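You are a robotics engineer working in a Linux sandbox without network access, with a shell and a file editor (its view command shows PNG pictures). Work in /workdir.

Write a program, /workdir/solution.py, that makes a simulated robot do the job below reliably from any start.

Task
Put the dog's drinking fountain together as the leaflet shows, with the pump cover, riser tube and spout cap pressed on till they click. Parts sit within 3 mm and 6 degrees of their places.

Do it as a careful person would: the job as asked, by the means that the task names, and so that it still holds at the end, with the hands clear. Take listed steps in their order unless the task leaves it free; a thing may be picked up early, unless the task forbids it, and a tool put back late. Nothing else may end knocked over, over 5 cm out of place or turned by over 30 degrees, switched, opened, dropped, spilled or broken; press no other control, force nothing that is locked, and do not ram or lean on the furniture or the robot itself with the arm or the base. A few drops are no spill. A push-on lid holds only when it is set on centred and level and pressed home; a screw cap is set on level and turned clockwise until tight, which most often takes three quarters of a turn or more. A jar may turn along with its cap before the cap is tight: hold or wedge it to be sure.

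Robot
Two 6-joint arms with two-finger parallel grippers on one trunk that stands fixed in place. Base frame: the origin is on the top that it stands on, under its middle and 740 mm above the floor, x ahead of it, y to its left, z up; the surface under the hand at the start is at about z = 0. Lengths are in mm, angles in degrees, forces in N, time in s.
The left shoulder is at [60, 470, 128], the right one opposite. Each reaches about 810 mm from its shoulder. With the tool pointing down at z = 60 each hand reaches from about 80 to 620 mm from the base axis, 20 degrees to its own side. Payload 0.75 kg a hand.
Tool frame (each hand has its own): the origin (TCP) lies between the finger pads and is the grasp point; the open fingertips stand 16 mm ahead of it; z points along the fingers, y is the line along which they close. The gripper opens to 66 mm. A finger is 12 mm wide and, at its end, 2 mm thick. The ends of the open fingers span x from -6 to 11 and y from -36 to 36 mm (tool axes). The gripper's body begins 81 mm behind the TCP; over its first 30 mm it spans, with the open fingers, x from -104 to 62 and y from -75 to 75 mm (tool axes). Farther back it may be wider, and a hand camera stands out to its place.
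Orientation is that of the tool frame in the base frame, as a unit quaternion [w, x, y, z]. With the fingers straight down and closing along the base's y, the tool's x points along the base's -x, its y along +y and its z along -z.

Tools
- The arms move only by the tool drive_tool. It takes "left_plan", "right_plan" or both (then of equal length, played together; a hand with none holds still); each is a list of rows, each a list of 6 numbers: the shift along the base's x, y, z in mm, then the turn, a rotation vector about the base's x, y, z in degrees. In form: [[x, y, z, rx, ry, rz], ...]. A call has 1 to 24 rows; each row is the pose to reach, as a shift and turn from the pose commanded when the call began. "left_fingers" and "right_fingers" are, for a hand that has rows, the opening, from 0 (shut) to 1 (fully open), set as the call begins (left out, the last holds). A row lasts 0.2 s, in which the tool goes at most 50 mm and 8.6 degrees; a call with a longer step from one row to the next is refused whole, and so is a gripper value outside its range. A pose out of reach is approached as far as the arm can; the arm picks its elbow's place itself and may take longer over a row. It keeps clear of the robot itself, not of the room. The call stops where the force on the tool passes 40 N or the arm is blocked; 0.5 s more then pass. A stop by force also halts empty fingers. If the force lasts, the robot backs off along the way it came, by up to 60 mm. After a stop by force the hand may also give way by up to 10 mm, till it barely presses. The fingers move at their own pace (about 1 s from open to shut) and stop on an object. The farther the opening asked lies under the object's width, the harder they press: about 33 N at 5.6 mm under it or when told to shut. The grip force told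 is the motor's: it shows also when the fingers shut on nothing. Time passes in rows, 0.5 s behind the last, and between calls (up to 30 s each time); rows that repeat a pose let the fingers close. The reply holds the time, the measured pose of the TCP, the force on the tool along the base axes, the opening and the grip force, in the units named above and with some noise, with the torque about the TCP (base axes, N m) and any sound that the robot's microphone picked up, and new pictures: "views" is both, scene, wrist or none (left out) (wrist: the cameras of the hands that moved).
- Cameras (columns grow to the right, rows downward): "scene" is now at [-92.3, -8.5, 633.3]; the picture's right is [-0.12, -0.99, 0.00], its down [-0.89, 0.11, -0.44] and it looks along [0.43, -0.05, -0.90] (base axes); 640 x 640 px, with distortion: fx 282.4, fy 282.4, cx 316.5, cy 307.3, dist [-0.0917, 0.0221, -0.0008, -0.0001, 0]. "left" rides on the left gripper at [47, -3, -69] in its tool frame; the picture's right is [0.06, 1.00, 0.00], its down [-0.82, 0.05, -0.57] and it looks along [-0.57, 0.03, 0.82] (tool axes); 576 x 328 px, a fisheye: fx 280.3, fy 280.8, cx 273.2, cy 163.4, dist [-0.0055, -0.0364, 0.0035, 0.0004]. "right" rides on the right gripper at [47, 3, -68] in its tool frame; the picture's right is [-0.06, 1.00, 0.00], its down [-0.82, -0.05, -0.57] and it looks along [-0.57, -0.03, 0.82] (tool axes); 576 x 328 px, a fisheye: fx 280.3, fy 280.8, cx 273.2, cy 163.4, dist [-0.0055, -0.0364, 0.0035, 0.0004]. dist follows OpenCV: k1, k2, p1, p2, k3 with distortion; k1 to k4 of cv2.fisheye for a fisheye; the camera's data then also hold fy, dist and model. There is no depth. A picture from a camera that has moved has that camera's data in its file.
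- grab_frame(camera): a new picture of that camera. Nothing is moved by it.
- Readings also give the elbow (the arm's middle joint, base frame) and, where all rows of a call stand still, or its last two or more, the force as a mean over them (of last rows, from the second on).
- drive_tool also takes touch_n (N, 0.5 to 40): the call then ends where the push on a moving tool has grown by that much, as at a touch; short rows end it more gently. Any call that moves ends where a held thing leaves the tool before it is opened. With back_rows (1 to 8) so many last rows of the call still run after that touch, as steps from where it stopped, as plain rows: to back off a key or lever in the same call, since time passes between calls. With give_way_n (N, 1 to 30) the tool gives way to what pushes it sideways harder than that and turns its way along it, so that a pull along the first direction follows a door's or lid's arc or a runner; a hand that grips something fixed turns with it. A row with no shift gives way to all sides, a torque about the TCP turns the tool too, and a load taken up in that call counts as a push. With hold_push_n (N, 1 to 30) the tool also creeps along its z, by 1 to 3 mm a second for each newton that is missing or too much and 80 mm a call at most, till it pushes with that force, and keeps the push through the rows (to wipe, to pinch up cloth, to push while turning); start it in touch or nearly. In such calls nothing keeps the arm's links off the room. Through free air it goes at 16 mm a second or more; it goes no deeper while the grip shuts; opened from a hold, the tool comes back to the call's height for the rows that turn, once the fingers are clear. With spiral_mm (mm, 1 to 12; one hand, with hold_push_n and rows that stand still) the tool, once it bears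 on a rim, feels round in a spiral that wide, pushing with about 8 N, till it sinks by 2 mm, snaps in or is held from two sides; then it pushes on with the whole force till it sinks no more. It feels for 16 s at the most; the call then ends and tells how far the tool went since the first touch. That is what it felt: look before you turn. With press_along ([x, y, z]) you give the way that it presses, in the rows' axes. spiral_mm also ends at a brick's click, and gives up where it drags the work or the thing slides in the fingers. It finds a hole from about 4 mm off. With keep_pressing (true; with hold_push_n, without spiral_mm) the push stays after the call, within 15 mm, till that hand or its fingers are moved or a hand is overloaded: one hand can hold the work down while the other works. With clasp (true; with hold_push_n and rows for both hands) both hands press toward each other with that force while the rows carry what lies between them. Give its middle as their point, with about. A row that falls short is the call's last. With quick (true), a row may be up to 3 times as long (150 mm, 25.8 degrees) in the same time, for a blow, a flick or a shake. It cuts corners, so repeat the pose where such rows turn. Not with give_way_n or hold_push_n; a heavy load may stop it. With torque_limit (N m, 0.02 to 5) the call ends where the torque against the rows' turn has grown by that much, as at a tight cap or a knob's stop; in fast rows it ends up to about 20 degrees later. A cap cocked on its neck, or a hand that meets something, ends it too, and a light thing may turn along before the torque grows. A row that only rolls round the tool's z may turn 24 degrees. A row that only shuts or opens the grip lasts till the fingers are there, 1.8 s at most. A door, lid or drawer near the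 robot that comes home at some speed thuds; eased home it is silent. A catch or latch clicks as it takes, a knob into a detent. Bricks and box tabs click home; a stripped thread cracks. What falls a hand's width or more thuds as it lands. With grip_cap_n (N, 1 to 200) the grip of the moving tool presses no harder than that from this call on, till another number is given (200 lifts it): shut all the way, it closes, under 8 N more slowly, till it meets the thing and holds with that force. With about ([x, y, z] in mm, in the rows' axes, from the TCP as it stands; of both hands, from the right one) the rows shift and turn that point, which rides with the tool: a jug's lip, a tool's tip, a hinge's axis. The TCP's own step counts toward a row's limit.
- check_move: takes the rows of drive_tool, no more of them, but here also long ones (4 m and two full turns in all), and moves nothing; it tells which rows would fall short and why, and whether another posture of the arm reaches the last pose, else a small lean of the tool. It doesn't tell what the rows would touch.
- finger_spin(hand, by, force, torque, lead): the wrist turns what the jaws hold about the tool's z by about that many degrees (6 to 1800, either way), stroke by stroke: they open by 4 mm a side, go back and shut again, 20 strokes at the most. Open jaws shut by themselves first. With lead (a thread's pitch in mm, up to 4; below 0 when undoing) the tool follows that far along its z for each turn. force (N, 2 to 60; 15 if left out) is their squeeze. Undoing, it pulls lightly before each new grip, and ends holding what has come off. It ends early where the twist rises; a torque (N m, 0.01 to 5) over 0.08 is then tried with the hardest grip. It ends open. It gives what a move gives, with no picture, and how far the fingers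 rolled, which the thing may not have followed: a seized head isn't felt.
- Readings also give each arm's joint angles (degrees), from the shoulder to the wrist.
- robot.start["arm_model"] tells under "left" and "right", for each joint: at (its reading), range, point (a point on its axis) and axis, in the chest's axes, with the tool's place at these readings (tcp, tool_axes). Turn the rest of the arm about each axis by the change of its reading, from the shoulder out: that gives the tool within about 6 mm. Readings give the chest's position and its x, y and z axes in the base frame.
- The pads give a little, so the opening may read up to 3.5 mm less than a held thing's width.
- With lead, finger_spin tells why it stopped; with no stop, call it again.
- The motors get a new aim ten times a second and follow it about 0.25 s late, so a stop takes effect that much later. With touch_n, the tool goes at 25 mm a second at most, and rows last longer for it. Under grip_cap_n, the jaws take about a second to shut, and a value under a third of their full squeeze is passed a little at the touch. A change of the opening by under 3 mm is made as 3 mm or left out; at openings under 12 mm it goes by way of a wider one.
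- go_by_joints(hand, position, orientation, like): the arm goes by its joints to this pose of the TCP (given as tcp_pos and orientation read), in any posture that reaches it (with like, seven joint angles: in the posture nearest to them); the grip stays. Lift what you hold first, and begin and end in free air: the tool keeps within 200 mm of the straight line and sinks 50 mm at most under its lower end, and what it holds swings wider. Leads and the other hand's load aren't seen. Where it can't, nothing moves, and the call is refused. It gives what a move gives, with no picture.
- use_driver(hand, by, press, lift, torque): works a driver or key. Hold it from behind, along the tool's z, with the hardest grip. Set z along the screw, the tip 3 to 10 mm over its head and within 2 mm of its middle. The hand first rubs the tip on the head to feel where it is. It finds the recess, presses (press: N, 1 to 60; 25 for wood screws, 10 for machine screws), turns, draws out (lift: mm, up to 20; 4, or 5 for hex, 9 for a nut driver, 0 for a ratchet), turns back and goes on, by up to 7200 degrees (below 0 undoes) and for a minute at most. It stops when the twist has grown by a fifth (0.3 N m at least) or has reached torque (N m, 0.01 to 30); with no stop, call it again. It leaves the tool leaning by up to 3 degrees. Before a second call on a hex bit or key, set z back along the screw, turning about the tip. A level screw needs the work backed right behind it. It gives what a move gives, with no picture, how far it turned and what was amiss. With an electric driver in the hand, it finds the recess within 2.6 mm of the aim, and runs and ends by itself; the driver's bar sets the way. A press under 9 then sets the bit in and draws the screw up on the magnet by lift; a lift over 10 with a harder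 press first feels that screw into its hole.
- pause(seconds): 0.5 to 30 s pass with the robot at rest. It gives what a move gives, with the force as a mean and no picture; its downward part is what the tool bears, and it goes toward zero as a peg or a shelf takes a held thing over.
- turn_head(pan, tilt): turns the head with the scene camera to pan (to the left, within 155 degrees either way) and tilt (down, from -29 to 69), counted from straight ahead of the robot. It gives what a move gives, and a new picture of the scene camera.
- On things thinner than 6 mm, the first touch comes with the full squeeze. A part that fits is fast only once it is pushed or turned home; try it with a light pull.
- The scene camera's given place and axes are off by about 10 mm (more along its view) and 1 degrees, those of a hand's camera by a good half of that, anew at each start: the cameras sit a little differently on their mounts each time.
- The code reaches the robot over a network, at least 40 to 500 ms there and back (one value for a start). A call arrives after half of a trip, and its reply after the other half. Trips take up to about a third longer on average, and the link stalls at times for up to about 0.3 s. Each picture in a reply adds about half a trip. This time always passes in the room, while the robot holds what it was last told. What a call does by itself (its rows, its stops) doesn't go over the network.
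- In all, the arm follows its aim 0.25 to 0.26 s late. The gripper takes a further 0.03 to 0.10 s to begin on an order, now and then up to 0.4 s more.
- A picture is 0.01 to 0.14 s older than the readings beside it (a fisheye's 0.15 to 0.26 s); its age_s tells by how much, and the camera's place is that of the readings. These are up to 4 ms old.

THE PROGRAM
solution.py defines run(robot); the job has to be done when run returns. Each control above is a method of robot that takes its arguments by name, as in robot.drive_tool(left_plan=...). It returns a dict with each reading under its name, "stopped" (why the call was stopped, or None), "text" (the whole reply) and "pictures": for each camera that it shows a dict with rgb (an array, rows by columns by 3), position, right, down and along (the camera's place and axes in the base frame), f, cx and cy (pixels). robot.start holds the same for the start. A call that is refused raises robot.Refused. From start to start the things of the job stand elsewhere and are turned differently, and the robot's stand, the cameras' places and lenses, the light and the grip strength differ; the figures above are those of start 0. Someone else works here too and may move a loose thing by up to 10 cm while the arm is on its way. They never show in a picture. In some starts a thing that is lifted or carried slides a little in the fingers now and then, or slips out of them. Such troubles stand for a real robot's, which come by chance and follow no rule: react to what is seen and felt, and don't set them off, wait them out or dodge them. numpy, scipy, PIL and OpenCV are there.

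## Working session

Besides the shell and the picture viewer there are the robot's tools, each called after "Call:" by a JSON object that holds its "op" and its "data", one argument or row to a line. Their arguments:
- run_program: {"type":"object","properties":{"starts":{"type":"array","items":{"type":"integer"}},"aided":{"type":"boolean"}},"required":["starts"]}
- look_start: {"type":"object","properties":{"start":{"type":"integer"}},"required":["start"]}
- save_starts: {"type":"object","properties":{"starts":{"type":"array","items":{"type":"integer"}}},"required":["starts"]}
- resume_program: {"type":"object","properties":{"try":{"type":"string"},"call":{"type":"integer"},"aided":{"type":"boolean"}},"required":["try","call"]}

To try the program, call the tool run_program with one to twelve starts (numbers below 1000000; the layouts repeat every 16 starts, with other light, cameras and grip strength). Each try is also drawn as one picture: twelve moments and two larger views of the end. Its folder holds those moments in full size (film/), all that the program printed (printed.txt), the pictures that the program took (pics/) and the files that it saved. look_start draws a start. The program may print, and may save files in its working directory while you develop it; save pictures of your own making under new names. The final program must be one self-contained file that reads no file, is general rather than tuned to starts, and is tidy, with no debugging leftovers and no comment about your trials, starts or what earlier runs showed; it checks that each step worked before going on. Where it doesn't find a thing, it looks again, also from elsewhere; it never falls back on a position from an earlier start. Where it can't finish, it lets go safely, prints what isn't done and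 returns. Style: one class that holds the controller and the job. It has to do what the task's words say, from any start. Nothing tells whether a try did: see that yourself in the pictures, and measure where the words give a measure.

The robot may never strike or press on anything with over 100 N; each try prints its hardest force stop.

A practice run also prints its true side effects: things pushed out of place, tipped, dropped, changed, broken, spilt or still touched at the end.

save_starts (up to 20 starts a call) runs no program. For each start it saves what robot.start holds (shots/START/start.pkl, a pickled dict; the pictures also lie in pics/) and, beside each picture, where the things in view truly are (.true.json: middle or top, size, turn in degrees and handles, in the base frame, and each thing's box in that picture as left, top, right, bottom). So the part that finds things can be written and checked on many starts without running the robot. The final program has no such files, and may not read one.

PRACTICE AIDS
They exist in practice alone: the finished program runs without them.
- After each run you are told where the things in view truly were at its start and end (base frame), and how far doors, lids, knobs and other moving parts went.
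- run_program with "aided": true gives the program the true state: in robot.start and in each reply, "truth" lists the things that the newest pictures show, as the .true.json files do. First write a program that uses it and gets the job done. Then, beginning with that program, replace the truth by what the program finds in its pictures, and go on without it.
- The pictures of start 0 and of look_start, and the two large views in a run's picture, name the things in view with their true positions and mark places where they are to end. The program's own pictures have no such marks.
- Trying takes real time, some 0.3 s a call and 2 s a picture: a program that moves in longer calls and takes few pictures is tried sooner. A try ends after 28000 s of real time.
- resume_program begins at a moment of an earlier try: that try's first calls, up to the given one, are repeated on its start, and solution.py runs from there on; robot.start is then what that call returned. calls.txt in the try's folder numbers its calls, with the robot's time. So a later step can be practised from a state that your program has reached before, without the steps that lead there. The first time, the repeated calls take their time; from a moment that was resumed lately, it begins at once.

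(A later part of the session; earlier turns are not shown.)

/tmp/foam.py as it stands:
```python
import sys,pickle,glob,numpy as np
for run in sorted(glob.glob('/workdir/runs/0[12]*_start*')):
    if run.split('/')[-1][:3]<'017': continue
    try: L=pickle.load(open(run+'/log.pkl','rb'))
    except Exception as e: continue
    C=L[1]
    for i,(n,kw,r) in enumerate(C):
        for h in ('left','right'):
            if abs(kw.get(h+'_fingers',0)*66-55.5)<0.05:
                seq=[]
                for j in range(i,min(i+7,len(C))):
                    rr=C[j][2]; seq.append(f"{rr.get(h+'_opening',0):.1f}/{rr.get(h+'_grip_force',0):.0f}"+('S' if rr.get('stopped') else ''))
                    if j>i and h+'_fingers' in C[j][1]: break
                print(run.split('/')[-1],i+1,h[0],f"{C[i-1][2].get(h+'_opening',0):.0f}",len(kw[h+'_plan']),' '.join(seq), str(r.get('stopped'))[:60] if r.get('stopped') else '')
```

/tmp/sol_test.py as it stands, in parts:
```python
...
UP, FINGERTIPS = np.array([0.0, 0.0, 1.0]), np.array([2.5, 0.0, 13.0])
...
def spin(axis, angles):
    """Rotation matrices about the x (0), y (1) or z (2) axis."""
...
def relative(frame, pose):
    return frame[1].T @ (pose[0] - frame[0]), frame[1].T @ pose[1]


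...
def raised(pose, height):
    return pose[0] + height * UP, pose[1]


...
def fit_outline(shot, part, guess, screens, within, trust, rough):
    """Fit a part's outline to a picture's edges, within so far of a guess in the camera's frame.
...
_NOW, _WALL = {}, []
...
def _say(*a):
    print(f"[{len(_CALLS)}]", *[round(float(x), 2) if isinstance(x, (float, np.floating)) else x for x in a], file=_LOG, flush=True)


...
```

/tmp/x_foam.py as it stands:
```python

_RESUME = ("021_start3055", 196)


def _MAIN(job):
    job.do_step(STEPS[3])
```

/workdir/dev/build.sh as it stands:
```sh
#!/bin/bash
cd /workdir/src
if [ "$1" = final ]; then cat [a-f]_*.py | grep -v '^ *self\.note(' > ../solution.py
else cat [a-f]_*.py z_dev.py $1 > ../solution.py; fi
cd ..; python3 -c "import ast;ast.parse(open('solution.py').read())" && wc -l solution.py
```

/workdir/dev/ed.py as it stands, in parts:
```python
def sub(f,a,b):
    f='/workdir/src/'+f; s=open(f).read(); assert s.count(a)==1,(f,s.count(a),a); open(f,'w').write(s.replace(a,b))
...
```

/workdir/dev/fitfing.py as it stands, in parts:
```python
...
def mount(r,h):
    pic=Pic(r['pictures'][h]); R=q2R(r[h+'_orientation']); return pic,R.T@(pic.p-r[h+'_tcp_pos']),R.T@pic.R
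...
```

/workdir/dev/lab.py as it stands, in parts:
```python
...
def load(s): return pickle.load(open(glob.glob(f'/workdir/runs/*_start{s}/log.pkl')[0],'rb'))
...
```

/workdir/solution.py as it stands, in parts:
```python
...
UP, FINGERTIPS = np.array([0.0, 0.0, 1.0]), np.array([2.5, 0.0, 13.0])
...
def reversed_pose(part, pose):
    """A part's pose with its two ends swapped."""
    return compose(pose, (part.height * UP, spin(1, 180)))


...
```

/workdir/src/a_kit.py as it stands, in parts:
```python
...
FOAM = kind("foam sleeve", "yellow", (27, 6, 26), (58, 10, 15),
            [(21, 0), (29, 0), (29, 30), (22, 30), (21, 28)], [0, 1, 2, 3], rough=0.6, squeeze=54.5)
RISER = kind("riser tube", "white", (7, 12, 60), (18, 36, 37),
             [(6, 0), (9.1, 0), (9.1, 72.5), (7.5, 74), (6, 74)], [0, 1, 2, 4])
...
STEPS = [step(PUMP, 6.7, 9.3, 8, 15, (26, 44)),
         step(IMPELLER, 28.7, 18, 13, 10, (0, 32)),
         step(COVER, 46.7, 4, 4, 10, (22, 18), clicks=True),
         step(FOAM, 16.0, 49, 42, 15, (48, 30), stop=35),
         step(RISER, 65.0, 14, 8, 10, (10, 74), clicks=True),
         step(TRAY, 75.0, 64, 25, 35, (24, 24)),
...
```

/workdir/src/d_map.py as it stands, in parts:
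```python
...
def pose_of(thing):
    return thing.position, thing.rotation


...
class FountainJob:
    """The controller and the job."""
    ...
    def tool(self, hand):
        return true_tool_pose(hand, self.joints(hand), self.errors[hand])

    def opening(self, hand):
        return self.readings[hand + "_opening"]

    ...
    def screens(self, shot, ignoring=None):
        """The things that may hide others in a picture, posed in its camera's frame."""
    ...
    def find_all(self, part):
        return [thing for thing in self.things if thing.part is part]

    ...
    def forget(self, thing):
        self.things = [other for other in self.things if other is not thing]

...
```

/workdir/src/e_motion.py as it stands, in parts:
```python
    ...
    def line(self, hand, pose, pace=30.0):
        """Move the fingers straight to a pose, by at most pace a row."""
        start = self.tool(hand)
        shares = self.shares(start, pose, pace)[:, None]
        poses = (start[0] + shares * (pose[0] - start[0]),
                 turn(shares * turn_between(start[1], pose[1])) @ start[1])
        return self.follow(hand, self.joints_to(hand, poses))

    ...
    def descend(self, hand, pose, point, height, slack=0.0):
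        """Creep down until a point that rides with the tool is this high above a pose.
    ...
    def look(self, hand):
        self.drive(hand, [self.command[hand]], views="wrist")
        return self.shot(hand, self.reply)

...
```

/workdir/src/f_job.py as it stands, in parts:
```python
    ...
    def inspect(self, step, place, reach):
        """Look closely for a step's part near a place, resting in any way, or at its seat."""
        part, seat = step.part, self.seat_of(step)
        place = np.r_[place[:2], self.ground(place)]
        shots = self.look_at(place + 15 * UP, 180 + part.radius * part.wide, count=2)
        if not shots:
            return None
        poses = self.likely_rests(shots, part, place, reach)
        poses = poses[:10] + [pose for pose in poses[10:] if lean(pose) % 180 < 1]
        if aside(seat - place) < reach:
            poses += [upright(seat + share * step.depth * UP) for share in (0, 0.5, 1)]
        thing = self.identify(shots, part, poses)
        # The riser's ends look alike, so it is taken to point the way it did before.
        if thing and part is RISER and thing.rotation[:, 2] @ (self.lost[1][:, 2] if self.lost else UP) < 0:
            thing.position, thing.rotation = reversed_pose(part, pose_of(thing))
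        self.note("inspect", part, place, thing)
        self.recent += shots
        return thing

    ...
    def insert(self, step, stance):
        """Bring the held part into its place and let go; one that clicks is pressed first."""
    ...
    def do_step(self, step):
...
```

```bash
cd /workdir && cut -c1-240 runs/022_start3055/mylog.txt; sed -i 's/55.5)<0.05/54.5)<0.05/; s/0\[12\]\*_start/0[2-9]*_start/' /tmp/foam.py; python3 /tmp/foam.py; sed -i 's/"021_start3055", 196/"021_start2101", 292/' /tmp/x_foam.py; dev/build.sh /tmp/x_foam.py
```

```text
[0] plan foam sleeve left tilts 15.0 15.0 yaws 315 290 roll 0.0 cost 6.06 
[16]   !! drive_tool {'stopped': 'stopped in row 1 (left hand): the held thing left the tool; the commanded pose is now the measured one', 'stopped in row 1 (left hand)': 'the held thing left the tool; the commanded pose is now the measured
[16] grip [-2.1  0.3  0.5] 55.0
[18] load sup 0.65 chi 11.29  [0.7 0.5 0.5] [-0.1  0.4]
[22] load sup 0.58 chi 11.9  [0.7 0.6 0.4] [-0.1  0.5]
[25] load sup 0.61 chi 10.4  [0.7 0.5 0.4] [-0.1  0.4]
[30] aimed [-0.   0.3 50.3] true [ 0. -1. 47.  2.] Fz 1.4 true-est [-0.1 -1.8 -3.5]
[38] down [ 0.6  0.3 35.7] true [ 0. -2. 34.  9.] Fz 10.6
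[38] rests [ 0.6  0.3 35.7] true [ 0. -2. 34.  9.] Fz 10.6
[42] placed foam sleeve [ 2.2 -2.  -1.4] lean 0.67 sup 0.56 col 0.17 true [ 0. -1. 31.  8.]
[60] tips [-3.  -0.3 -2.9] 1.2
[63] placed foam sleeve UNSEEN col 0.57 true [0. 1. 0. 0.]
[63] cpu 2.9 time 376.7
022_start3055 16 l 66 2 55.0/0S 53.1/1 53.1/1 53.1/1 53.1/0 53.1/0 53.1/1 stopped in row 1 (left hand): the held thing left the tool; 
2020 solution.py
```

Call:
{"op": "resume_program", "data": {
  "try": "021_start2101",
  "call": 292,
  "aided": true
}}

```text
start 2101: the program ran to its end; ended at 860 s after 222 calls; force stops 0; side effects: none; picture: runs/023_start2101/film.png
truly, at the start (base frame, mm): fountain basin middle [286.0, -91.0, 52.0], turned -88.0 degrees; fountain pump middle [103.0, -64.0, 22.0], turned -104.0 degrees; pump impeller middle [133.0, 36.0, 16.0], turned 72.0 degrees; foam sleeve middle [457.0, -26.0, 15.0], turned -98.0 degrees; filter tray middle [438.0, 323.0, 12.0], turned -141.0 degrees; carbon filter middle [411.0, -387.0, 9.0], turned -26.0 degrees; carbon filter middle [277.0, -304.0, 9.0], turned -29.0 degrees; steel lid middle [340.0, -549.0, 10.0], turned 1.0 degrees; pump cover middle [287.0, 135.0, 16.0], turned -162.0 degrees; riser tube middle [371.0, -325.0, 37.0], turned -98.0 degrees; spout cap middle [66.0, 226.0, 13.0], turned -73.0 degrees; leaflet middle [605.0, -73.0, 133.0], turned -90.0 degrees
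truly, at the end (base frame, mm): fountain basin middle [286.0, -91.0, 52.0], turned -88.0 degrees; fountain pump middle [287.0, -90.0, 29.0], turned -58.0 degrees; foam sleeve middle [287.0, -90.0, 31.0], turned 156.0 degrees; filter tray middle [438.0, 323.0, 12.0], turned -141.0 degrees; carbon filter middle [411.0, -387.0, 9.0], turned -26.0 degrees; carbon filter middle [277.0, -304.0, 9.0], turned -29.0 degrees; steel lid middle [340.0, -549.0, 10.0], turned 1.0 degrees; pump cover middle [287.0, -90.0, 63.0], turned 142.0 degrees; riser tube middle [371.0, -325.0, 37.0], turned -98.0 degrees; spout cap middle [66.0, 226.0, 13.0], turned -73.0 degrees; leaflet middle [605.0, -73.0, 133.0], turned -90.0 degrees
Trouble with the foam sleeve: the foam sleeve is not where it was.
Trouble with the foam sleeve: the foam sleeve has slid in the fingers.
Trouble with the foam sleeve: the foam sleeve slipped out of the fingers.
Trouble with the foam sleeve: the foam sleeve has slid in the fingers.
```

```bash
cd /workdir && cut -c1-260 runs/023_start2101/mylog.txt; python3 /tmp/foam.py; sed -n 60,85p runs/021_start2101/mylog.txt | cut -c1-260
```

```text
[0] plan foam sleeve right tilts 10.0 10.0 yaws 60 60 roll 0.0 cost 10.73 
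[5] observe foam sleeve UNSEEN
[5] MISHAP the foam sleeve is not where it was
[21] inspect [457.8 -26.6   0. ] foam sleeve mid [437.7 -72.3  29.1] lean 94.66 head 175.38 true [434.2 -97.1   0.    0. ] [((2.5), 90, 180)]
[35] inspect [436. -88.   0.] foam sleeve mid [434.1 -98.6  15. ] lean 0.0 head 0.0 true [434.2 -97.1   0.    0. ] [((12.2), 0, 0), ((11.4), 180, 0)]
[35] plan foam sleeve right tilts 10.0 10.0 yaws 170 60 roll 0.0 cost 6.3 
[46]   !! drive_tool {'stopped': 'stopped in row 2 (right hand): the held thing left the tool; the commanded pose is now the measured one', 'stopped in row 2 (right hand)': 'the held thing left the tool; the commanded pose is now the measured one'}
[46] grip [-0.  -3.2 -3.9] 52.9
[48] load sup 0.42 chi 16.04 SLID [ -0.4  -0.3 -16.7] [-0.1  0.2]
[54] MISHAP the foam sleeve has slid in the fingers
[68] inspect [ 435.6 -101.7    0. ] foam sleeve mid [ 434.4 -100.7   15. ] lean 0.0 head 0.0 true [435.2 -99.    0.    0. ] [((12.4), 180, 0), ((11.1), 0, 0)]
[68] plan foam sleeve right tilts 10.0 10.0 yaws 170 60 roll 0.0 cost 6.08 
[84] grip [ 0.2 -0.2  1.1] 52.9
[91] load unseen (np.float64(0.21204819277108433), np.float64(0.0))
[91] MISHAP the foam sleeve slipped out of the fingers
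[104] inspect [284.1 -89.4   5.7] foam sleeve NONE true [ 433.2 -101.     0.     0. ] []
[112] inspect [285.2 -89.    5.7] foam sleeve NONE true [ 433.2 -101.     0.     0. ] []
[127] inspect [436. -80.   0.] foam sleeve mid [ 432.6 -102.6   15.1] lean 178.89 head 90.42 true [ 433.2 -101.     0.     0. ] [((12.4), 180, 0), ((9.3), 0, 0)]
[127] plan foam sleeve right tilts 40.0 -50.0 yaws 120 150 roll 0.0 cost 36.58 relay [  27.  -232.5   29. ] lean 90
[143]   !! drive_tool {'stopped': 'stopped in row 2 (right hand): the held thing left the tool; the commanded pose is now the measured one', 'stopped in row 2 (right hand)': 'the held thing left the tool; the commanded pose is now the measured one'}
[143] grip [-1.8 -0.9 -2.9] 54.8
[145] load sup 0.58 chi 11.46 SLID [-0.5 -0.5 10.6] [-0.3 -0.6]
[152] MISHAP the foam sleeve has slid in the fingers
[166] inspect [ 432.5 -102.6    0. ] foam sleeve mid [ 433.  -103.1   15. ] lean 0.0 head 0.0 true [ 434.2 -101.    -0.     0. ] [((12.4), 180, 0), ((11.9), 0, 0)]
[166] plan foam sleeve right tilts 10.0 10.0 yaws 170 60 roll 0.0 cost 6.35 
[180]   !! drive_tool {'stopped': 'stopped in row 2 (right hand): the held thing left the tool; the commanded pose is now the measured one', 'stopped in row 2 (right hand)': 'the held thing left the tool; the commanded pose is now the measured one'}
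[180] grip [ 0.7  2.6 -0.2] 54.0
[196] aimed [ 0.2 -0.5 48.4] true [ 1.  0. 49.  0.] Fz 5.0 true-est [ 1.   0.2 -0.1]
[200] down [-0.3 -0.  34.7] true [ 0.  1. 38.  1.] Fz 4.2
[200] rests [-0.3 -0.  34.7] true [ 0.  1. 38.  1.] Fz 4.2
[204] placed foam sleeve [-2.2  0.6  1.4] lean 5.67 sup 0.64 col 0.73 true [1. 1. 0. 0.]
[219] tips [-0.2 -0.6 -2.3] 6.5
[222] placed foam sleeve [ 0.6 -1.4  1.7] lean 4.34 sup 0.78 col 0.62 true [1. 1. 0. 0.]
[222] cpu 23.06 time 859.7
022_start3055 16 l 66 2 55.0/0S 53.1/1 53.1/1 53.1/1 53.1/0 53.1/0 53.1/1 stopped in row 1 (left hand): the held thing left the tool; 
023_start2101 46 r 66 2 52.9/1S 54.8/0 54.5/0 54.8/0 54.8/1 54.8/1 54.8/1 stopped in row 2 (right hand): the held thing left the tool;
023_start2101 84 r 66 2 52.9/1 52.9/0 52.7/0 55.6/0 55.6/0 55.6/0 55.6/0 
023_start2101 143 r 66 2 54.8/0S 54.3/0 54.3/0 54.3/1 54.3/1 54.3/0 54.5/1 stopped in row 2 (right hand): the held thing left the tool;
023_start2101 180 r 66 2 54.0/1S 53.7/1 53.7/1 53.7/0 53.7/1 53.7/1 53.7/0 stopped in row 2 (right hand): the held thing left the tool;
[327] inspect [436. -92.   0.] foam sleeve mid [434.  -98.4  15. ] lean 0.0 head 0.0 true [434.2 -97.1   0.    0. ] [((13.5), 0, 0), ((12.9), 180, 0)]
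[327] plan foam sleeve right tilts 10.0 10.0 yaws 170 60 roll 0.0 cost 6.34 
[339]   !! drive_tool {'stopped': 'stopped in row 2 (right hand): the held thing left the tool; the commanded pose is now the measured one', 'stopped in row 2 (right hand)': 'the held thing left the tool; the commanded pose is now the measured one'}
[339] grip [ 0.1 -2.4 -3.4] 56.7
[341] load sup 0.45 chi 12.18 SLID [ -0.7  -0.1 -15. ] [-0.7  0.1]
[347] MISHAP the foam sleeve has slid in the fingers
[362] inspect [ 434.9 -102.     0. ] foam sleeve mid [433.5 -99.7  15. ] lean 0.0 head 0.0 true [434.3 -99.1   0.    0. ] [((13.3), 0, 0), ((13.1), 180, 0)]
[362] plan foam sleeve right tilts 10.0 10.0 yaws 170 60 roll 0.0 cost 6.4 
[374] grip [ 0.2 -1.3 -0.9] 54.0
[391] aimed [-0.8 -0.5 47.6] true [ 0.  0. 48.  0.] Fz 2.4 true-est [ 1.   0.4 -0.1]
[396]   !! drive_tool {'stopped': 'stopped in row 1 (right hand): the held thing left the tool; the commanded pose is now the measured one', 'stopped in row 1 (right hand)': 'the held thing left the tool; the commanded pose is now the measured one'}
[396] down [ 0.5  0.5 37. ] true [ 1.  2. 37. 11.] Fz 4.2
[396] rests [ 0.5  0.5 37. ] true [ 1.  2. 37. 11.] Fz 4.2
[400] placed foam sleeve [-0.5  3.4 -3.1] lean 4.43 sup 0.47 col 0.2 true [ 0.  3. 31. 13.]
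[410] tips [ 0.9  1.7 32.6] 16.0
[427] tips [-0.9 -0.4  0.2] 2.9
[430] placed foam sleeve [-2.   0.3  1.1] lean 5.46 sup 0.7 col 0.82 true [1. 0. 0. 0.]
[430] state 430 riser tube
[430] plan riser tube right tilts 0.0 0.0 yaws 25 60 roll 0.0 cost 0.0 
[435] observe riser tube 0.88 [-1.1 -0.6  4.3]
[448] grip [-0.8  0.  -0.5] 16.7
[461] aimed [ 0.7 -0.7 13.5] true [ 2.  0. 13.  1.] Fz 2.2 true-est [ 1.4  1.4 -0.4]
[467] down [0.3 0.1 1.3] true [1. 1. 1. 2.] Fz 8.4
[468] press 8.0 [-0.3  0.1 -0.3] [-0. -0. -0.] [3.6, 5.9, 12.8]
[469]   !! drive_tool {'heard': 'snap'}
[469] press 12.0 [-0.7 -0.1 -1.5] [ 0.2 -0.  -0. ] [0.9, 3.1, 17.3]
```

```bash
cd /workdir && cat > /tmp/foam3.py <<'EOF'
import sys,pickle,numpy as np
np.set_printoptions(suppress=True,precision=1,linewidth=200)
def show(run,h,a,b,name='foam'):
    L=pickle.load(open(f'/workdir/runs/{run}/log.pkl','rb')); print(run)
    for i in range(a-1,b):
        n,kw,r=L[1][i]; t=[(t['centre'],t['foot_top_z'],t['tilt']) for t in r.get('truth') or [] if name in t['name']]
        print(' ',i+1,r['time_s'],len(kw.get(h+'_plan',[])),round(kw.get(h+'_fingers',0)*66,1),r[h+'_tcp_pos'],r[h+'_opening'],r[h+'_grip_force'],r[h+'_force'],t,(r.get('stopped') or '')[:50],r.get('heard') or '')
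show('023_start2101','right',44,49)
show('023_start2101','right',82,91)
show('023_start2101','right',141,146)
show('023_start2101','right',178,184)
show('021_start3055','left',212,220)
show('021_start3055','left',271,281)
show('021_start3055','left',319,324)
show('021_start2101','right',37,43,'fountain pump')
EOF
python3 /tmp/foam3.py; grep -h "Trouble" runs/0{17,19,20,21}_*/printed.txt | grep -E "slid|slipped" | sed 's/.*: //' | sort | uniq -c; for f in runs/0{17,19,20,21}_*/printed.txt; do n=$(grep -E "slid|slipped" $f | sed 's/Trouble with the //; s/:.*sli/ sli/; s/ in the f.*//; s/ out of.*//' | tr '\n' ';'); [ -n "$n" ] && echo "$(dirname $f) $n"; done
```

```text
023_start2101
  44 558.9 1 0 [430.2, -96.0, 29.9] 65.6 0.0 [0.6, 1.7, 4.3] [([435.0, -99.0, 15.0], [0.0, 30.0], 0)]  
  45 560.0 1 0 [429.7, -96.6, 22.5] 65.6 0.0 [2.6, 1.7, 2.8] [([435.0, -99.0, 15.0], [0.0, 30.0], 0)]  
  46 561.3 2 54.5 [429.7, -97.5, 18.5] 52.9 1.2 [1.3, 1.2, 3.2] [([435.0, -101.0, 15.0], [0.0, 30.0], 0)] stopped in row 2 (right hand): the held thing left 
  47 563.6 5 0 [429.4, -97.7, 38.8] 54.8 0.4 [0.2, 0.7, -0.5] [([434.0, -102.0, 15.0], [0.0, 30.0], 0)]  
  48 564.5 1 0 [429.6, -97.6, 39.3] 54.5 0.3 [0.8, 1.5, -5.7] [([435.0, -101.0, 16.0], [1.0, 31.0], 0)]  
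  49 565.9 1 0 [430.5, -96.6, 39.2] 54.8 0.4 [12.8, 11.2, -0.7] [([436.0, -100.0, 16.0], [1.0, 31.0], 0)]  
023_start2101
  82 626.0 1 0 [429.2, -98.0, 26.2] 65.6 0.2 [-10.0, -9.5, 1.0] [([436.0, -101.0, 15.0], [0.0, 30.0], 0)]  
  83 626.9 1 0 [430.1, -97.3, 23.3] 65.6 0.0 [-11.3, -9.6, 0.5] [([436.0, -101.0, 15.0], [0.0, 30.0], 0)]  
  84 628.2 2 54.5 [431.2, -96.6, 23.4] 52.9 0.9 [-9.2, -8.6, 0.9] [([436.0, -100.0, 15.0], [0.0, 30.0], 0)]  
  85 629.9 5 0 [428.3, -98.2, 45.0] 52.9 0.5 [2.0, 2.2, -7.1] [([434.0, -102.0, 37.0], [21.0, 52.0], 1)]  
  86 630.8 1 0 [428.3, -98.1, 45.8] 52.7 0.5 [3.1, 2.9, -4.8] [([434.0, -102.0, 37.0], [22.0, 53.0], 1)]  
  87 633.1 7 0 [430.5, -96.4, 170.2] 55.6 0.0 [-15.4, -14.0, -7.2] [([434.0, -103.0, 15.0], [0.0, 30.0], 0)]  
  88 637.4 18 0 [361.4, -70.0, 171.2] 55.6 0.1 [11.5, 15.4, 3.9] [([434.0, -103.0, 15.0], [0.0, 30.0], 0)]  
  89 641.8 18 0 [284.6, -82.1, 165.4] 55.6 0.0 [7.6, 11.9, 1.5] [([434.0, -103.0, 15.0], [0.0, 30.0], 0)]  
  90 642.9 2 0 [283.3, -83.8, 148.6] 55.6 0.0 [5.7, 11.9, 0.9] [([434.0, -103.0, 15.0], [0.0, 30.0], 0)]  
  91 643.8 1 0 [283.2, -83.9, 148.7] 55.6 0.1 [6.1, 11.0, 1.7] [([434.0, -103.0, 15.0], [0.0, 30.0], 0)]  
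023_start2101
  141 742.3 1 0 [431.6, -103.5, 20.8] 65.6 0.0 [-3.0, -2.1, 2.3] [([434.0, -103.0, 15.0], [0.0, 30.0], 0)]  
  142 743.2 1 0 [430.7, -103.6, 17.7] 65.6 0.0 [-5.6, -3.5, 2.3] [([434.0, -103.0, 15.0], [0.0, 30.0], 0)]  
  143 745.0 2 54.5 [430.3, -103.6, 17.4] 54.8 0.3 [-7.9, -4.1, -1.2] [([433.0, -103.0, 15.0], [0.0, 30.0], 0)] stopped in row 2 (right hand): the held thing left 
  144 746.7 5 0 [430.5, -102.9, 38.2] 54.3 0.4 [1.6, 0.7, -6.1] [([433.0, -102.0, 25.0], [9.0, 41.0], 1)]  
  145 747.6 1 0 [430.7, -102.8, 38.6] 54.3 0.5 [1.3, 2.1, -6.7] [([433.0, -102.0, 25.0], [9.0, 41.0], 1)]  
  146 748.8 1 0 [433.4, -102.0, 38.4] 54.3 1.0 [9.7, 6.2, -1.9] [([436.0, -101.0, 25.0], [10.0, 40.0], 1)]  
023_start2101
  178 801.8 1 0 [429.3, -96.4, 24.0] 65.9 0.0 [5.0, 3.9, 3.3] [([435.0, -103.0, 15.0], [0.0, 30.0], 0)]  
  179 802.7 1 0 [429.0, -96.6, 23.2] 65.9 0.0 [2.1, 2.2, 4.0] [([435.0, -103.0, 15.0], [0.0, 30.0], 0)]  
  180 804.4 2 54.5 [429.4, -96.3, 22.2] 54.0 1.1 [5.4, 5.8, 1.8] [([435.0, -100.0, 15.0], [0.0, 30.0], 0)] stopped in row 2 (right hand): the held thing left 
  181 806.1 5 0 [428.1, -97.1, 43.0] 53.7 1.3 [1.2, 2.2, -6.6] [([434.0, -101.0, 36.0], [20.0, 51.0], 1)]  
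  182 807.0 1 0 [428.2, -96.9, 43.5] 53.7 1.0 [1.4, 1.7, -5.2] [([434.0, -101.0, 36.0], [21.0, 52.0], 1)]  
  183 809.3 7 0 [430.4, -94.2, 163.7] 53.7 0.5 [-15.9, -13.5, -5.5] [([437.0, -99.0, 156.0], [141.0, 172.0], 1)]  
  184 813.7 18 0 [360.8, -69.8, 162.0] 53.7 1.1 [7.1, 10.2, 0.6] [([365.0, -78.0, 154.0], [135.0, 174.0], 7)]  
021_start3055
  212 323.5 1 0 [412.1, 122.4, 30.9] 65.9 0.0 [0.9, -0.1, 4.1] [([414.0, 127.0, 15.0], [0.0, 30.0], 0)]  
  213 324.4 1 0 [412.5, 122.2, 29.1] 65.9 0.1 [1.8, -1.8, 4.1] [([414.0, 127.0, 15.0], [0.0, 30.0], 0)]  
  214 326.0 2 55.5 [411.8, 122.8, 27.7] 56.6 0.0 [1.9, -1.7, 2.0] [([414.0, 127.0, 15.0], [0.0, 30.0], 0)] stopped in row 2 (left hand): the held thing left  
  215 327.7 5 0 [411.6, 123.0, 48.1] 56.0 0.8 [1.1, 0.2, -1.0] [([413.0, 127.0, 17.0], [1.0, 32.0], 1)]  
  216 329.1 1 0 [412.9, 121.8, 51.4] 56.0 0.0 [5.2, -4.5, -2.9] [([413.0, 127.0, 15.0], [0.0, 30.0], 0)]  
  217 331.1 6 0 [413.5, 121.4, 149.2] 56.0 0.0 [0.0, -1.7, -6.2] [([413.0, 127.0, 15.0], [0.0, 30.0], 0)]  
  218 334.6 14 0 [282.3, -95.3, 148.9] 56.0 0.0 [-6.6, 17.7, -4.6] [([413.0, 127.0, 15.0], [0.0, 30.0], 0)]  
  219 335.8 2 0 [282.1, -95.0, 141.8] 56.0 0.1 [6.8, -17.3, 3.5] [([413.0, 127.0, 15.0], [0.0, 30.0], 0)]  
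  220 336.7 1 0 [282.1, -95.0, 142.0] 56.0 0.0 [3.1, -8.9, -0.4] [([413.0, 127.0, 15.0], [0.0, 30.0], 0)]  
021_start3055
  271 424.7 1 0 [411.3, 122.6, 30.6] 65.9 0.1 [1.4, -2.3, 4.1] [([413.0, 127.0, 15.0], [0.0, 30.0], 0)]  
  272 425.6 1 0 [410.0, 123.8, 26.7] 65.9 0.0 [1.7, -2.4, 3.5] [([413.0, 127.0, 15.0], [0.0, 30.0], 0)]  
  273 427.6 2 55.5 [409.5, 123.7, 26.3] 55.7 6.2 [-4.5, 3.5, 2.9] [([412.0, 127.0, 15.0], [0.0, 30.0], 0)]  
  274 429.3 5 0 [410.6, 123.0, 50.9] 55.7 0.5 [1.2, -1.0, -5.9] [([412.0, 127.0, 21.0], [5.0, 36.0], 0)]  
  275 430.2 1 0 [410.7, 122.9, 51.3] 55.7 0.7 [1.1, -1.4, -7.0] [([412.0, 127.0, 21.0], [6.0, 36.0], 0)]  
  276 431.3 1 0 [412.7, 120.5, 51.3] 55.7 0.3 [7.0, -6.7, 0.4] [([415.0, 124.0, 21.0], [5.0, 37.0], 1)]  
  277 432.2 1 0 [410.9, 122.9, 44.8] 55.7 0.3 [7.1, -6.3, 0.6] [([413.0, 127.0, 15.0], [0.0, 30.0], 0)]  
  278 433.3 1 0 [410.1, 123.6, 39.3] 53.1 20.4 [2.8, -2.8, 6.8] [([412.0, 127.0, 15.0], [0.0, 30.0], 0)]  
  279 434.2 1 0 [409.0, 124.3, 37.4] 55.7 1.3 [-3.1, 2.2, 5.1] [([412.0, 127.0, 15.0], [0.0, 30.0], 0)]  
  280 435.0 1 0 [408.0, 124.8, 32.1] 55.7 1.9 [-4.2, 4.8, 4.3] [([411.0, 128.0, 15.0], [0.0, 30.0], 0)]  
  281 435.9 1 0 [408.0, 125.2, 26.0] 55.4 1.0 [-5.7, 4.9, 4.9] [([411.0, 128.0, 15.0], [0.0, 30.0], 0)]  
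021_start3055
  319 498.5 1 0 [408.6, 123.7, 29.9] 65.6 0.0 [2.5, -2.2, 4.8] [([411.0, 128.0, 15.0], [0.0, 30.0], 0)]  
  320 499.4 1 0 [408.4, 123.9, 28.1] 65.6 0.0 [1.2, -1.8, 4.1] [([411.0, 128.0, 15.0], [0.0, 30.0], 0)]  
  321 501.0 2 55.5 [408.3, 123.9, 27.3] 56.6 0.0 [-1.7, 0.9, -0.1] [([411.0, 128.0, 15.0], [0.0, 30.0], 0)] stopped in row 2 (left hand): the held thing left  
  322 502.7 5 0 [408.0, 124.8, 48.2] 56.0 0.5 [0.0, 0.4, -7.0] [([410.0, 129.0, 19.0], [4.0, 34.0], 0)]  
  323 503.6 1 0 [408.2, 124.7, 48.7] 56.0 0.6 [0.4, -0.5, -6.5] [([410.0, 128.0, 19.0], [4.0, 34.0], 0)]  
  324 504.7 1 0 [410.4, 122.4, 50.1] 56.0 0.4 [4.6, -5.2, -0.7] [([413.0, 126.0, 20.0], [5.0, 36.0], 1)]  
021_start2101
  37 82.8 1 0 [101.4, -59.1, 46.7] 65.9 0.0 [-0.4, 1.6, 3.5] [([103.0, -64.0, 22.0], [0.0, 44.0], 0)]  
  38 84.2 1 0 [101.0, -59.7, 37.0] 65.9 0.0 [0.8, 2.1, 2.9] [([103.0, -64.0, 22.0], [0.0, 44.0], 0)]  
  39 86.2 5 0.0 [100.9, -59.9, 36.7] 39.2 33.0 [-0.8, -2.4, 4.3] [([104.0, -67.0, 22.0], [0.0, 44.0], 0)]  
  40 88.0 5 0 [100.6, -62.1, 53.6] 38.9 32.5 [-0.2, 2.0, -6.7] [([103.0, -69.0, 24.0], [2.0, 46.0], 0)]  
  41 88.9 1 0 [100.6, -61.9, 54.0] 38.9 32.4 [-0.7, 1.7, -7.1] [([103.0, -69.0, 24.0], [2.0, 46.0], 0)]  
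  42 90.0 1 0 [100.6, -61.7, 54.5] 38.9 31.7 [-0.5, 1.6, -4.1] [([103.0, -69.0, 24.0], [2.0, 46.0], 0)]  
  43 90.9 1 0 [100.5, -58.8, 54.1] 38.9 32.6 [1.4, 10.1, -1.1] [([103.0, -65.0, 24.0], [2.0, 47.0], 1)]  
      2 the filter tray slipped out of the fingers.
      6 the foam sleeve has slid in the fingers.
      2 the foam sleeve slipped out of the fingers.
      2 the pump has slid in the fingers.
      3 the pump slipped out of the fingers.
      3 the steel lid slipped out of the fingers.
runs/017_start76 pump slipped;
runs/017_start78 filter tray slipped;steel lid slipped;
runs/017_start79 foam sleeve slipped;
runs/019_start82 pump slid;
runs/019_start87 filter tray slipped;
runs/020_start1002 pump slipped;
runs/020_start1007 foam sleeve slid;
runs/020_start1008 pump slipped;foam sleeve slid;steel lid slipped;
runs/020_start1009 steel lid slipped;
runs/021_start2101 pump slid;foam sleeve slid;
runs/021_start2409 foam sleeve slid;
runs/021_start3055 foam sleeve slipped;foam sleeve slid;foam sleeve slid;
```

```bash
cd /workdir && cat > /tmp/x_foam2.py <<'EOF'

_RESUME = ("021_start2101", 292)


class _Stop(Exception):
    pass


def _foam(job):
    return _NOW["foam sleeve"][0]


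def _cycles(job, hand, part, low):
    for rep in range(7):
        for ask in (55.5, 54.0, 52.0, 49.0):
            _set(job, hand, ask)
            o = job.opening(hand); z0 = job.tool(hand)[0][2]
            job.line(hand, raised(low, 25), 10)
            shot = job.look(hand)
            f = _foam(job); up = job.tool(hand)[0][2] - z0
            load = SimpleNamespace(part=part, pose=job._pose, gripped=job._pose); job.load[hand] = load
            fit = fit_outline(shot, part, relative(job.mount[hand], load.pose), job.screens(shot, load), 4.0, np.diag(np.array([2.5, 2.5, 5.0, 3.0, 3.0]) ** -2.0), False)
            job.load[hand] = None
            _say("CYCLE", ask, "open", o, job.opening(hand), "F", job.readings[hand + "_grip_force"], "hand up", up, "foam", f, "sup", fit and fit.support)
            job.descend(hand, low, FINGERTIPS, 0.5, 0.5)
            _set(job, hand, 66)
    raise _Stop()


_set = FountainJob.set_fingers


def _new_set(job, hand, opening):
    if opening == FOAM.squeeze:
        thing = job.find_all(FOAM)[-1]; job.forget(thing)
        position, rotation = relative(job.tool(hand), pose_of(thing))
        job._pose = position * [1, 0, 1], spin(1, np.degrees(np.arctan2(rotation[0, 2], rotation[2, 2])))
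        _cycles(job, hand, FOAM, job.tool(hand))
    return _set(job, hand, opening)


FountainJob.set_fingers = _new_set


def _MAIN(job):
    job.do_step(STEPS[3])
EOF
dev/build.sh /tmp/x_foam2.py
```

```text
2060 solution.py
```

Call:
{"op": "resume_program", "data": {
  "try": "021_start2101",
  "call": 292,
  "aided": true
}}

```text
start 2101: the program ran to its end; ended at 866 s after 321 calls; force stops 0; side effects: none; picture: runs/024_start2101/film.png
truly, at the start (base frame, mm): fountain basin middle [286.0, -91.0, 52.0], turned -88.0 degrees; fountain pump middle [103.0, -64.0, 22.0], turned -104.0 degrees; pump impeller middle [133.0, 36.0, 16.0], turned 72.0 degrees; foam sleeve middle [457.0, -26.0, 15.0], turned -98.0 degrees; filter tray middle [438.0, 323.0, 12.0], turned -141.0 degrees; carbon filter middle [411.0, -387.0, 9.0], turned -26.0 degrees; carbon filter middle [277.0, -304.0, 9.0], turned -29.0 degrees; steel lid middle [340.0, -549.0, 10.0], turned 1.0 degrees; pump cover middle [287.0, 135.0, 16.0], turned -162.0 degrees; riser tube middle [371.0, -325.0, 37.0], turned -98.0 degrees; spout cap middle [66.0, 226.0, 13.0], turned -73.0 degrees; leaflet middle [605.0, -73.0, 133.0], turned -90.0 degrees
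truly, at the end (base frame, mm): fountain basin middle [286.0, -91.0, 52.0], turned -88.0 degrees; fountain pump middle [287.0, -90.0, 29.0], turned -58.0 degrees; foam sleeve middle [441.0, -102.0, 15.0], turned -107.0 degrees; filter tray middle [438.0, 323.0, 12.0], turned -141.0 degrees; carbon filter middle [411.0, -387.0, 9.0], turned -26.0 degrees; carbon filter middle [277.0, -304.0, 9.0], turned -29.0 degrees; steel lid middle [340.0, -549.0, 10.0], turned 1.0 degrees; pump cover middle [287.0, -90.0, 63.0], turned 141.0 degrees; riser tube middle [371.0, -325.0, 37.0], turned -98.0 degrees; spout cap middle [66.0, 226.0, 13.0], turned -73.0 degrees; leaflet middle [605.0, -73.0, 133.0], turned -90.0 degrees
Trouble with the foam sleeve: the foam sleeve is not where it was.
ick
    self.set_fingers(hand, part.squeeze)
    ~~~~~~~~~~~~~~~~^^^^^^^^^^^^^^^^^^^^
  File "solution.py", line 2052, in _new_set
    _cycles(job, hand, FOAM, job.tool(hand))
    ~~~~~~~^^^^^^^^^^^^^^^^^^^^^^^^^^^^^^^^^
  File "solution.py", line 2041, in _cycles
    raise _Stop()
<run_path>._Stop
```

```bash
cd /workdir && grep CYCLE runs/024_start2101/mylog.txt | sort -k3,3 -s | cut -c1-200
```

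```text
[79] CYCLE 49.0 open 49.4 49.4 F 1.1 hand up 23.62 foam [ 437. -100.   23.    1.] sup 0.35
[118] CYCLE 49.0 open 49.4 49.4 F 1.0 hand up 26.82 foam [ 439. -100.   26.    0.] sup 0.34
[155] CYCLE 49.0 open 49.4 49.4 F 0.6 hand up 19.55 foam [ 439. -101.   19.    1.] sup 0.3
[193] CYCLE 49.0 open 49.4 49.4 F 1.9 hand up 23.7 foam [ 441. -101.   18.    2.] sup 0.31
[237] CYCLE 49.0 open 49.4 49.4 F 1.0 hand up 27.7 foam [ 443. -100.   27.    0.] sup 0.35
[275] CYCLE 49.0 open 49.4 49.4 F 0.9 hand up 28.65 foam [ 443. -100.   28.    1.] sup 0.37
[313] CYCLE 49.0 open 49.4 49.4 F 1.0 hand up 22.02 foam [ 441. -102.   21.    1.] sup 0.29
[68] CYCLE 52.0 open 52.1 52.1 F 1.2 hand up 22.81 foam [ 436. -100.   22.    1.] sup 0.42
[107] CYCLE 52.0 open 52.1 52.4 F 1.4 hand up 26.91 foam [439. -99.  27.   0.] sup 0.41
[150] CYCLE 52.0 open 52.1 52.1 F 0.6 hand up 4.61 foam [ 440. -100.    5.    0.] sup 0.45
[182] CYCLE 52.0 open 52.4 52.1 F 0.8 hand up 26.86 foam [ 440. -100.   26.    1.] sup 0.44
[226] CYCLE 52.0 open 52.1 52.1 F 0.4 hand up 26.06 foam [ 442. -100.   26.    1.] sup 0.39
[271] CYCLE 52.0 open 52.1 52.1 F 0.5 hand up 0.3 foam [ 441. -102.    0.    0.] sup 0.36
[303] CYCLE 52.0 open 52.1 52.1 F 0.1 hand up 23.53 foam [ 442. -102.   23.    1.] sup 0.43
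[57] CYCLE 54.0 open 54.3 54.3 F 0.5 hand up 29.43 foam [ 437. -100.   29.    1.] sup 0.55
[98] CYCLE 54.0 open 54.3 54.3 F 0.6 hand up 26.51 foam [ 439. -100.   26.    0.] sup 0.62
[139] CYCLE 54.0 open 53.7 53.7 F 1.0 hand up 23.34 foam [440. -99.  23.   1.] sup 0.52
[173] CYCLE 54.0 open 54.3 54.3 F 1.0 hand up 24.24 foam [ 441. -101.   23.    1.] sup 0.51
[215] CYCLE 54.0 open 54.5 54.3 F 0.0 hand up 26.5 foam [ 442. -100.   26.    0.] sup 0.55
[262] CYCLE 54.0 open 53.7 54.0 F 1.1 hand up 22.23 foam [ 444. -100.   21.    0.] sup 0.46
[294] CYCLE 54.0 open 54.3 54.3 F 1.2 hand up 21.56 foam [ 443. -101.   20.    1.] sup 0.47
[48] CYCLE 55.5 open 52.9 55.4 F 0.4 hand up 22.01 foam [ 436. -100.    1.    0.] sup 0.2
[88] CYCLE 55.5 open 54.3 54.5 F 1.5 hand up 22.24 foam [ 438. -101.   21.    1.] sup 0.55
[130] CYCLE 55.5 open 54.5 54.5 F 0.9 hand up 21.14 foam [439. -99.  20.   0.] sup 0.5
[163] CYCLE 55.5 open 54.5 54.5 F 0.6 hand up 27.64 foam [441. -99.  28.   0.] sup 0.57
[203] CYCLE 55.5 open 54.3 54.3 F 0.0 hand up 27.62 foam [ 441. -102.   27.    1.] sup 0.55
[250] CYCLE 55.5 open 54.3 54.3 F 1.1 hand up 27.89 foam [ 443. -100.   28.    0.] sup 0.51
[284] CYCLE 55.5 open 54.0 53.7 F 0.6 hand up 26.64 foam [ 442. -100.   26.    0.] sup 0.51
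```

```bash
cd /workdir && python3 - <<'EOF'
import pickle
L=pickle.load(open('/workdir/runs/024_start2101/log.pkl','rb'))
C=L[1]
for i,(n,kw,r) in enumerate(C):
    f=kw.get('right_fingers',1)*66
    if f<60: print(i+1,round(f,1),len(kw['right_plan']),round(r['time_s']-C[i-1][2]['time_s'],1),C[i-1][2]['right_opening'],'->',[(C[j][2]['right_opening'],C[j][2]['right_grip_force']) for j in range(i,i+3)],(r.get('stopped') or '')[:60])
EOF
for r in 017_start79 020_start1007 021_start2409 021_start3055; do grep -A3 -E "^\[[0-9]+\] grip .* 5[3-7]\.[0-9]$" runs/$r/mylog.txt 2>/dev/null| grep -E "grip|MISHAP" | cut -c1-120; echo; done; grep -h -E "^\[[0-9]+\] grip .* 5[3-7]\.[0-9]$" runs/0{17,19,21}*/mylog.txt | wc -l
```

```text
46 55.5 2 1.4 65.6 -> [(52.9, 1.0), (55.6, 0.4), (55.4, 0.4)] stopped in row 2 (right hand): the held thing left the tool;
55 54.0 2 1.3 65.9 -> [(54.3, 0.6), (54.3, 1.2), (54.3, 0.5)] 
66 52.0 2 1.4 65.9 -> [(52.1, 1.1), (52.1, 1.1), (52.1, 1.2)] 
77 49.0 2 1.7 65.9 -> [(49.4, 1.5), (49.4, 0.6), (49.4, 1.1)] 
86 55.5 2 1.5 65.9 -> [(54.3, 0.8), (54.5, 0.7), (54.5, 1.5)] 
96 54.0 2 1.3 65.9 -> [(54.3, 0.5), (54.3, 1.6), (54.3, 0.6)] 
105 52.0 2 1.3 65.9 -> [(52.1, 0.2), (52.4, 1.2), (52.4, 1.4)] 
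116 49.0 2 1.4 65.9 -> [(49.4, 1.3), (49.4, 1.1), (49.4, 1.0)] 
128 55.5 2 1.7 65.9 -> [(54.5, 1.1), (54.5, 1.4), (54.5, 0.9)] stopped in row 2 (right hand): the held thing left the tool;
137 54.0 2 2.0 65.6 -> [(53.7, 0.1), (53.7, 0.2), (53.7, 1.0)] stopped in row 2 (right hand): the held thing left the tool;
148 52.0 2 1.3 65.9 -> [(52.1, 0.4), (52.1, 1.4), (52.1, 0.6)] 
153 49.0 2 1.3 65.9 -> [(49.4, 1.6), (49.4, 1.0), (49.4, 0.6)] 
161 55.5 2 1.5 65.9 -> [(54.5, 1.3), (54.5, 0.4), (54.5, 0.6)] 
171 54.0 2 1.3 65.9 -> [(54.3, 0.5), (54.3, 0.7), (54.3, 1.0)] 
180 52.0 2 1.3 65.9 -> [(52.4, 0.8), (52.1, 0.9), (52.1, 0.8)] 
191 49.0 2 1.3 65.9 -> [(49.4, 0.8), (49.4, 1.2), (49.4, 1.9)] 
201 55.5 2 1.6 65.9 -> [(54.3, 0.7), (54.3, 1.0), (54.3, 0.0)] 
213 54.0 2 1.3 65.9 -> [(54.5, 1.3), (54.3, 1.3), (54.3, 0.0)] 
224 52.0 2 1.4 65.9 -> [(52.1, 0.6), (52.1, 1.0), (52.1, 0.4)] 
235 49.0 2 1.5 65.9 -> [(49.4, 1.5), (49.4, 0.6), (49.4, 1.0)] 
248 55.5 2 1.6 65.9 -> [(54.3, 0.8), (54.3, 1.0), (54.3, 1.1)] 
260 54.0 2 1.8 65.6 -> [(53.7, 1.5), (54.0, 0.9), (54.0, 1.1)] stopped in row 2 (right hand): the held thing left the tool;
269 52.0 2 1.3 65.9 -> [(52.1, 1.7), (52.1, 0.1), (52.1, 0.5)] 
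273 49.0 2 1.3 65.9 -> [(49.4, 1.3), (49.4, 0.6), (49.4, 0.9)] 
282 55.5 2 1.3 65.6 -> [(54.0, 1.4), (53.7, 1.2), (53.7, 0.6)] 
292 54.0 2 2.0 65.9 -> [(54.3, 1.4), (54.3, 1.5), (54.3, 1.2)] stopped in row 2 (right hand): the held thing left the tool;
301 52.0 2 1.3 65.9 -> [(52.1, 0.8), (52.1, 1.0), (52.1, 0.1)] 
311 49.0 2 1.3 65.9 -> [(49.4, 1.5), (49.4, 1.4), (49.4, 1.0)] 
[254] grip [-0.8 -0.5 -0.6] 56.7
[317] grip [-1.8  0.7 -1.6] 54.9
[322] MISHAP the foam sleeve slipped out of the fingers


[256] grip [-3.5  1.3 -1.6] 56.6
[266] MISHAP the foam sleeve has slid in the fingers
[291] grip [-3.2 -1.   1.7] 55.5

[214] grip [-0.5  0.3 -0.6] 56.6
[220] MISHAP the foam sleeve slipped out of the fingers
[273] grip [-1.9  1.1 -1.7] 55.7
[288] MISHAP the foam sleeve has slid in the fingers
[321] grip [-1.   0.4 -0.8] 56.6
[329] MISHAP the foam sleeve has slid in the fingers
[361] grip [ 0.2 -0.4 -0.6] 54.1

38
```

```bash
cd /workdir && python3 - <<'EOF'
import sys; sys.path.insert(0,'dev')
from ed import *
sub('a_kit.py','squeeze=54.5','squeeze=53.3')
sub('f_job.py','''        # The riser's ends look alike, so it is taken to point the way it did before.
        if thing and part is RISER and thing.rotation[:, 2] @ (self.lost[1][:, 2] if self.lost else UP) < 0:
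            thing.position, thing.rotation = reversed_pose(part, pose_of(thing))
''','''        # The ends of the riser look alike, as do those of the foam: they are taken to point as before.
        before = self.lost[1][:, 2] if self.lost else UP
        if thing and (part is RISER or part is FOAM) and thing.rotation[:, 2] @ before < 0:
            thing.position, thing.rotation = reversed_pose(part, pose_of(thing))
''')
EOF
sed -i 's/54.5)<0.05/53.3)<0.05/' /tmp/foam.py; dev/build.sh /tmp/x_foam.py; tail -8 solution.py
```

```text
2021 solution.py
    _say("cpu", _time.process_time() - t0, "time", job.readings["time_s"])
    pickle.dump((dict(robot.start), _CALLS), open("log.pkl", "wb")); pickle.dump(_STEPS, open("steps.pkl", "wb")); pickle.dump(_WALL, open("wall.pkl", "wb"))

_RESUME = ("021_start2101", 292)


def _MAIN(job):
    job.do_step(STEPS[3])
```

Call:
{"op": "resume_program", "data": {
  "try": "021_start2101",
  "call": 292,
  "aided": true
}}

```text
start 2101: the program ran to its end; ended at 624 s after 94 calls; force stops 0; side effects: none; picture: runs/025_start2101/film.png
truly, at the start (base frame, mm): fountain basin middle [286.0, -91.0, 52.0], turned -88.0 degrees; fountain pump middle [103.0, -64.0, 22.0], turned -104.0 degrees; pump impeller middle [133.0, 36.0, 16.0], turned 72.0 degrees; foam sleeve middle [457.0, -26.0, 15.0], turned -98.0 degrees; filter tray middle [438.0, 323.0, 12.0], turned -141.0 degrees; carbon filter middle [411.0, -387.0, 9.0], turned -26.0 degrees; carbon filter middle [277.0, -304.0, 9.0], turned -29.0 degrees; steel lid middle [340.0, -549.0, 10.0], turned 1.0 degrees; pump cover middle [287.0, 135.0, 16.0], turned -162.0 degrees; riser tube middle [371.0, -325.0, 37.0], turned -98.0 degrees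; spout cap middle [66.0, 226.0, 13.0], turned -73.0 degrees; leaflet middle [605.0, -73.0, 133.0], turned -90.0 degrees
truly, at the end (base frame, mm): fountain basin middle [286.0, -91.0, 52.0], turned -88.0 degrees; fountain pump middle [287.0, -91.0, 29.0], turned -60.0 degrees; foam sleeve middle [287.0, -91.0, 31.0], turned 148.0 degrees; filter tray middle [438.0, 323.0, 12.0], turned -141.0 degrees; carbon filter middle [411.0, -387.0, 9.0], turned -26.0 degrees; carbon filter middle [277.0, -304.0, 9.0], turned -29.0 degrees; steel lid middle [340.0, -549.0, 10.0], turned 1.0 degrees; pump cover middle [287.0, -91.0, 63.0], turned 139.0 degrees; riser tube middle [371.0, -325.0, 37.0], turned -98.0 degrees; spout cap middle [66.0, 226.0, 13.0], turned -73.0 degrees; leaflet middle [605.0, -73.0, 133.0], turned -90.0 degrees
Trouble with the foam sleeve: the foam sleeve is not where it was.
```

```bash
cd /workdir && cut -c1-200 runs/025_start2101/mylog.txt; sed -i 's/"021_start2101", 292/"021_start3055", 196/' /tmp/x_foam.py; dev/build.sh /tmp/x_foam.py
```

```text
[0] plan foam sleeve right tilts 10.0 10.0 yaws 60 60 roll 0.0 cost 10.73 
[5] observe foam sleeve UNSEEN
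[5] MISHAP the foam sleeve is not where it was
[22] inspect [457.8 -26.6   0. ] foam sleeve mid [433.3 -69.3  29. ] lean 89.24 head 58.18 true [435.2 -97.    0.    0. ] [((2.1), 90, -120)]
[36] inspect [436. -88.   0.] foam sleeve mid [434.8 -99.6  15. ] lean 0.0 head 0.0 true [435.2 -97.    0.    0. ] [((14.9), 0, 0), ((14.2), 180, 0)]
[36] plan foam sleeve right tilts 10.0 10.0 yaws 170 60 roll 0.0 cost 6.08 
[48]   !! drive_tool {'stopped': 'stopped in row 2 (right hand): the held thing left the tool; the commanded pose is now the measured one', 'stopped in row 2 (right hand)': 'the held thing left the to
[48] grip [-0.  -1.  -0.9] 52.7
[65] aimed [-1.1 -0.1 48.7] true [-1.  0. 49.  1.] Fz 3.6 true-est [ 0.6  0.1 -0.1]
[70] down [-0.   0.6 33.8] true [ 0.  1. 35.  3.] Fz 7.7
[70] rests [-0.   0.6 33.8] true [ 0.  1. 35.  3.] Fz 7.7
[74] placed foam sleeve [-0.2  2.6  0.5] lean 5.13 sup 0.82 col 0.91 true [1. 1. 0. 0.]
[91] tips [-0.6  0.7 -0.6] 4.8
[94] placed foam sleeve [-1.   0.   2.4] lean 0.87 sup 0.83 col 0.81 true [1. 0. 0. 0.]
[94] cpu 7.01 time 623.6
2021 solution.py
```

Call:
{"op": "resume_program", "data": {
  "try": "021_start3055",
  "call": 196,
  "aided": true
}}

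```text
start 3055: the program ran to its end; ended at 566 s after 183 calls; force stops 0; side effects: none; picture: runs/026_start3055/film.png
truly, at the start (base frame, mm): fountain basin middle [285.0, -90.0, 52.0], turned -90.0 degrees; fountain pump middle [251.0, 97.0, 22.0], turned 116.0 degrees; pump impeller middle [144.0, 213.0, 16.0], turned 12.0 degrees; foam sleeve middle [414.0, 127.0, 15.0], turned -54.0 degrees; filter tray middle [497.0, 307.0, 12.0], turned -160.0 degrees; carbon filter middle [109.0, -80.0, 9.0], turned -179.0 degrees; carbon filter middle [221.0, -267.0, 9.0], turned 72.0 degrees; steel lid middle [359.0, -491.0, 10.0], turned -157.0 degrees; pump cover middle [435.0, -94.0, 16.0], turned 145.0 degrees; riser tube middle [358.0, -229.0, 37.0], turned -79.0 degrees; spout cap middle [137.0, 91.0, 13.0], turned -34.0 degrees; leaflet middle [589.0, -102.0, 133.0], turned -94.0 degrees
truly, at the end (base frame, mm): fountain basin middle [285.0, -90.0, 52.0], turned -90.0 degrees; fountain pump middle [285.0, -89.0, 29.0], turned 121.0 degrees; foam sleeve middle [285.0, -89.0, 31.0], turned -82.0 degrees; filter tray middle [497.0, 307.0, 12.0], turned -160.0 degrees; carbon filter middle [109.0, -80.0, 9.0], turned -179.0 degrees; carbon filter middle [221.0, -267.0, 9.0], turned 72.0 degrees; steel lid middle [359.0, -491.0, 10.0], turned -157.0 degrees; pump cover middle [285.0, -89.0, 63.0], turned 30.0 degrees; riser tube middle [358.0, -229.0, 37.0], turned -79.0 degrees; spout cap middle [137.0, 91.0, 13.0], turned -34.0 degrees; leaflet middle [589.0, -102.0, 133.0], turned -94.0 degrees
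Trouble with the foam sleeve: the foam sleeve slipped out of the fingers.
Trouble with the foam sleeve: the foam sleeve has slid in the fingers.
```

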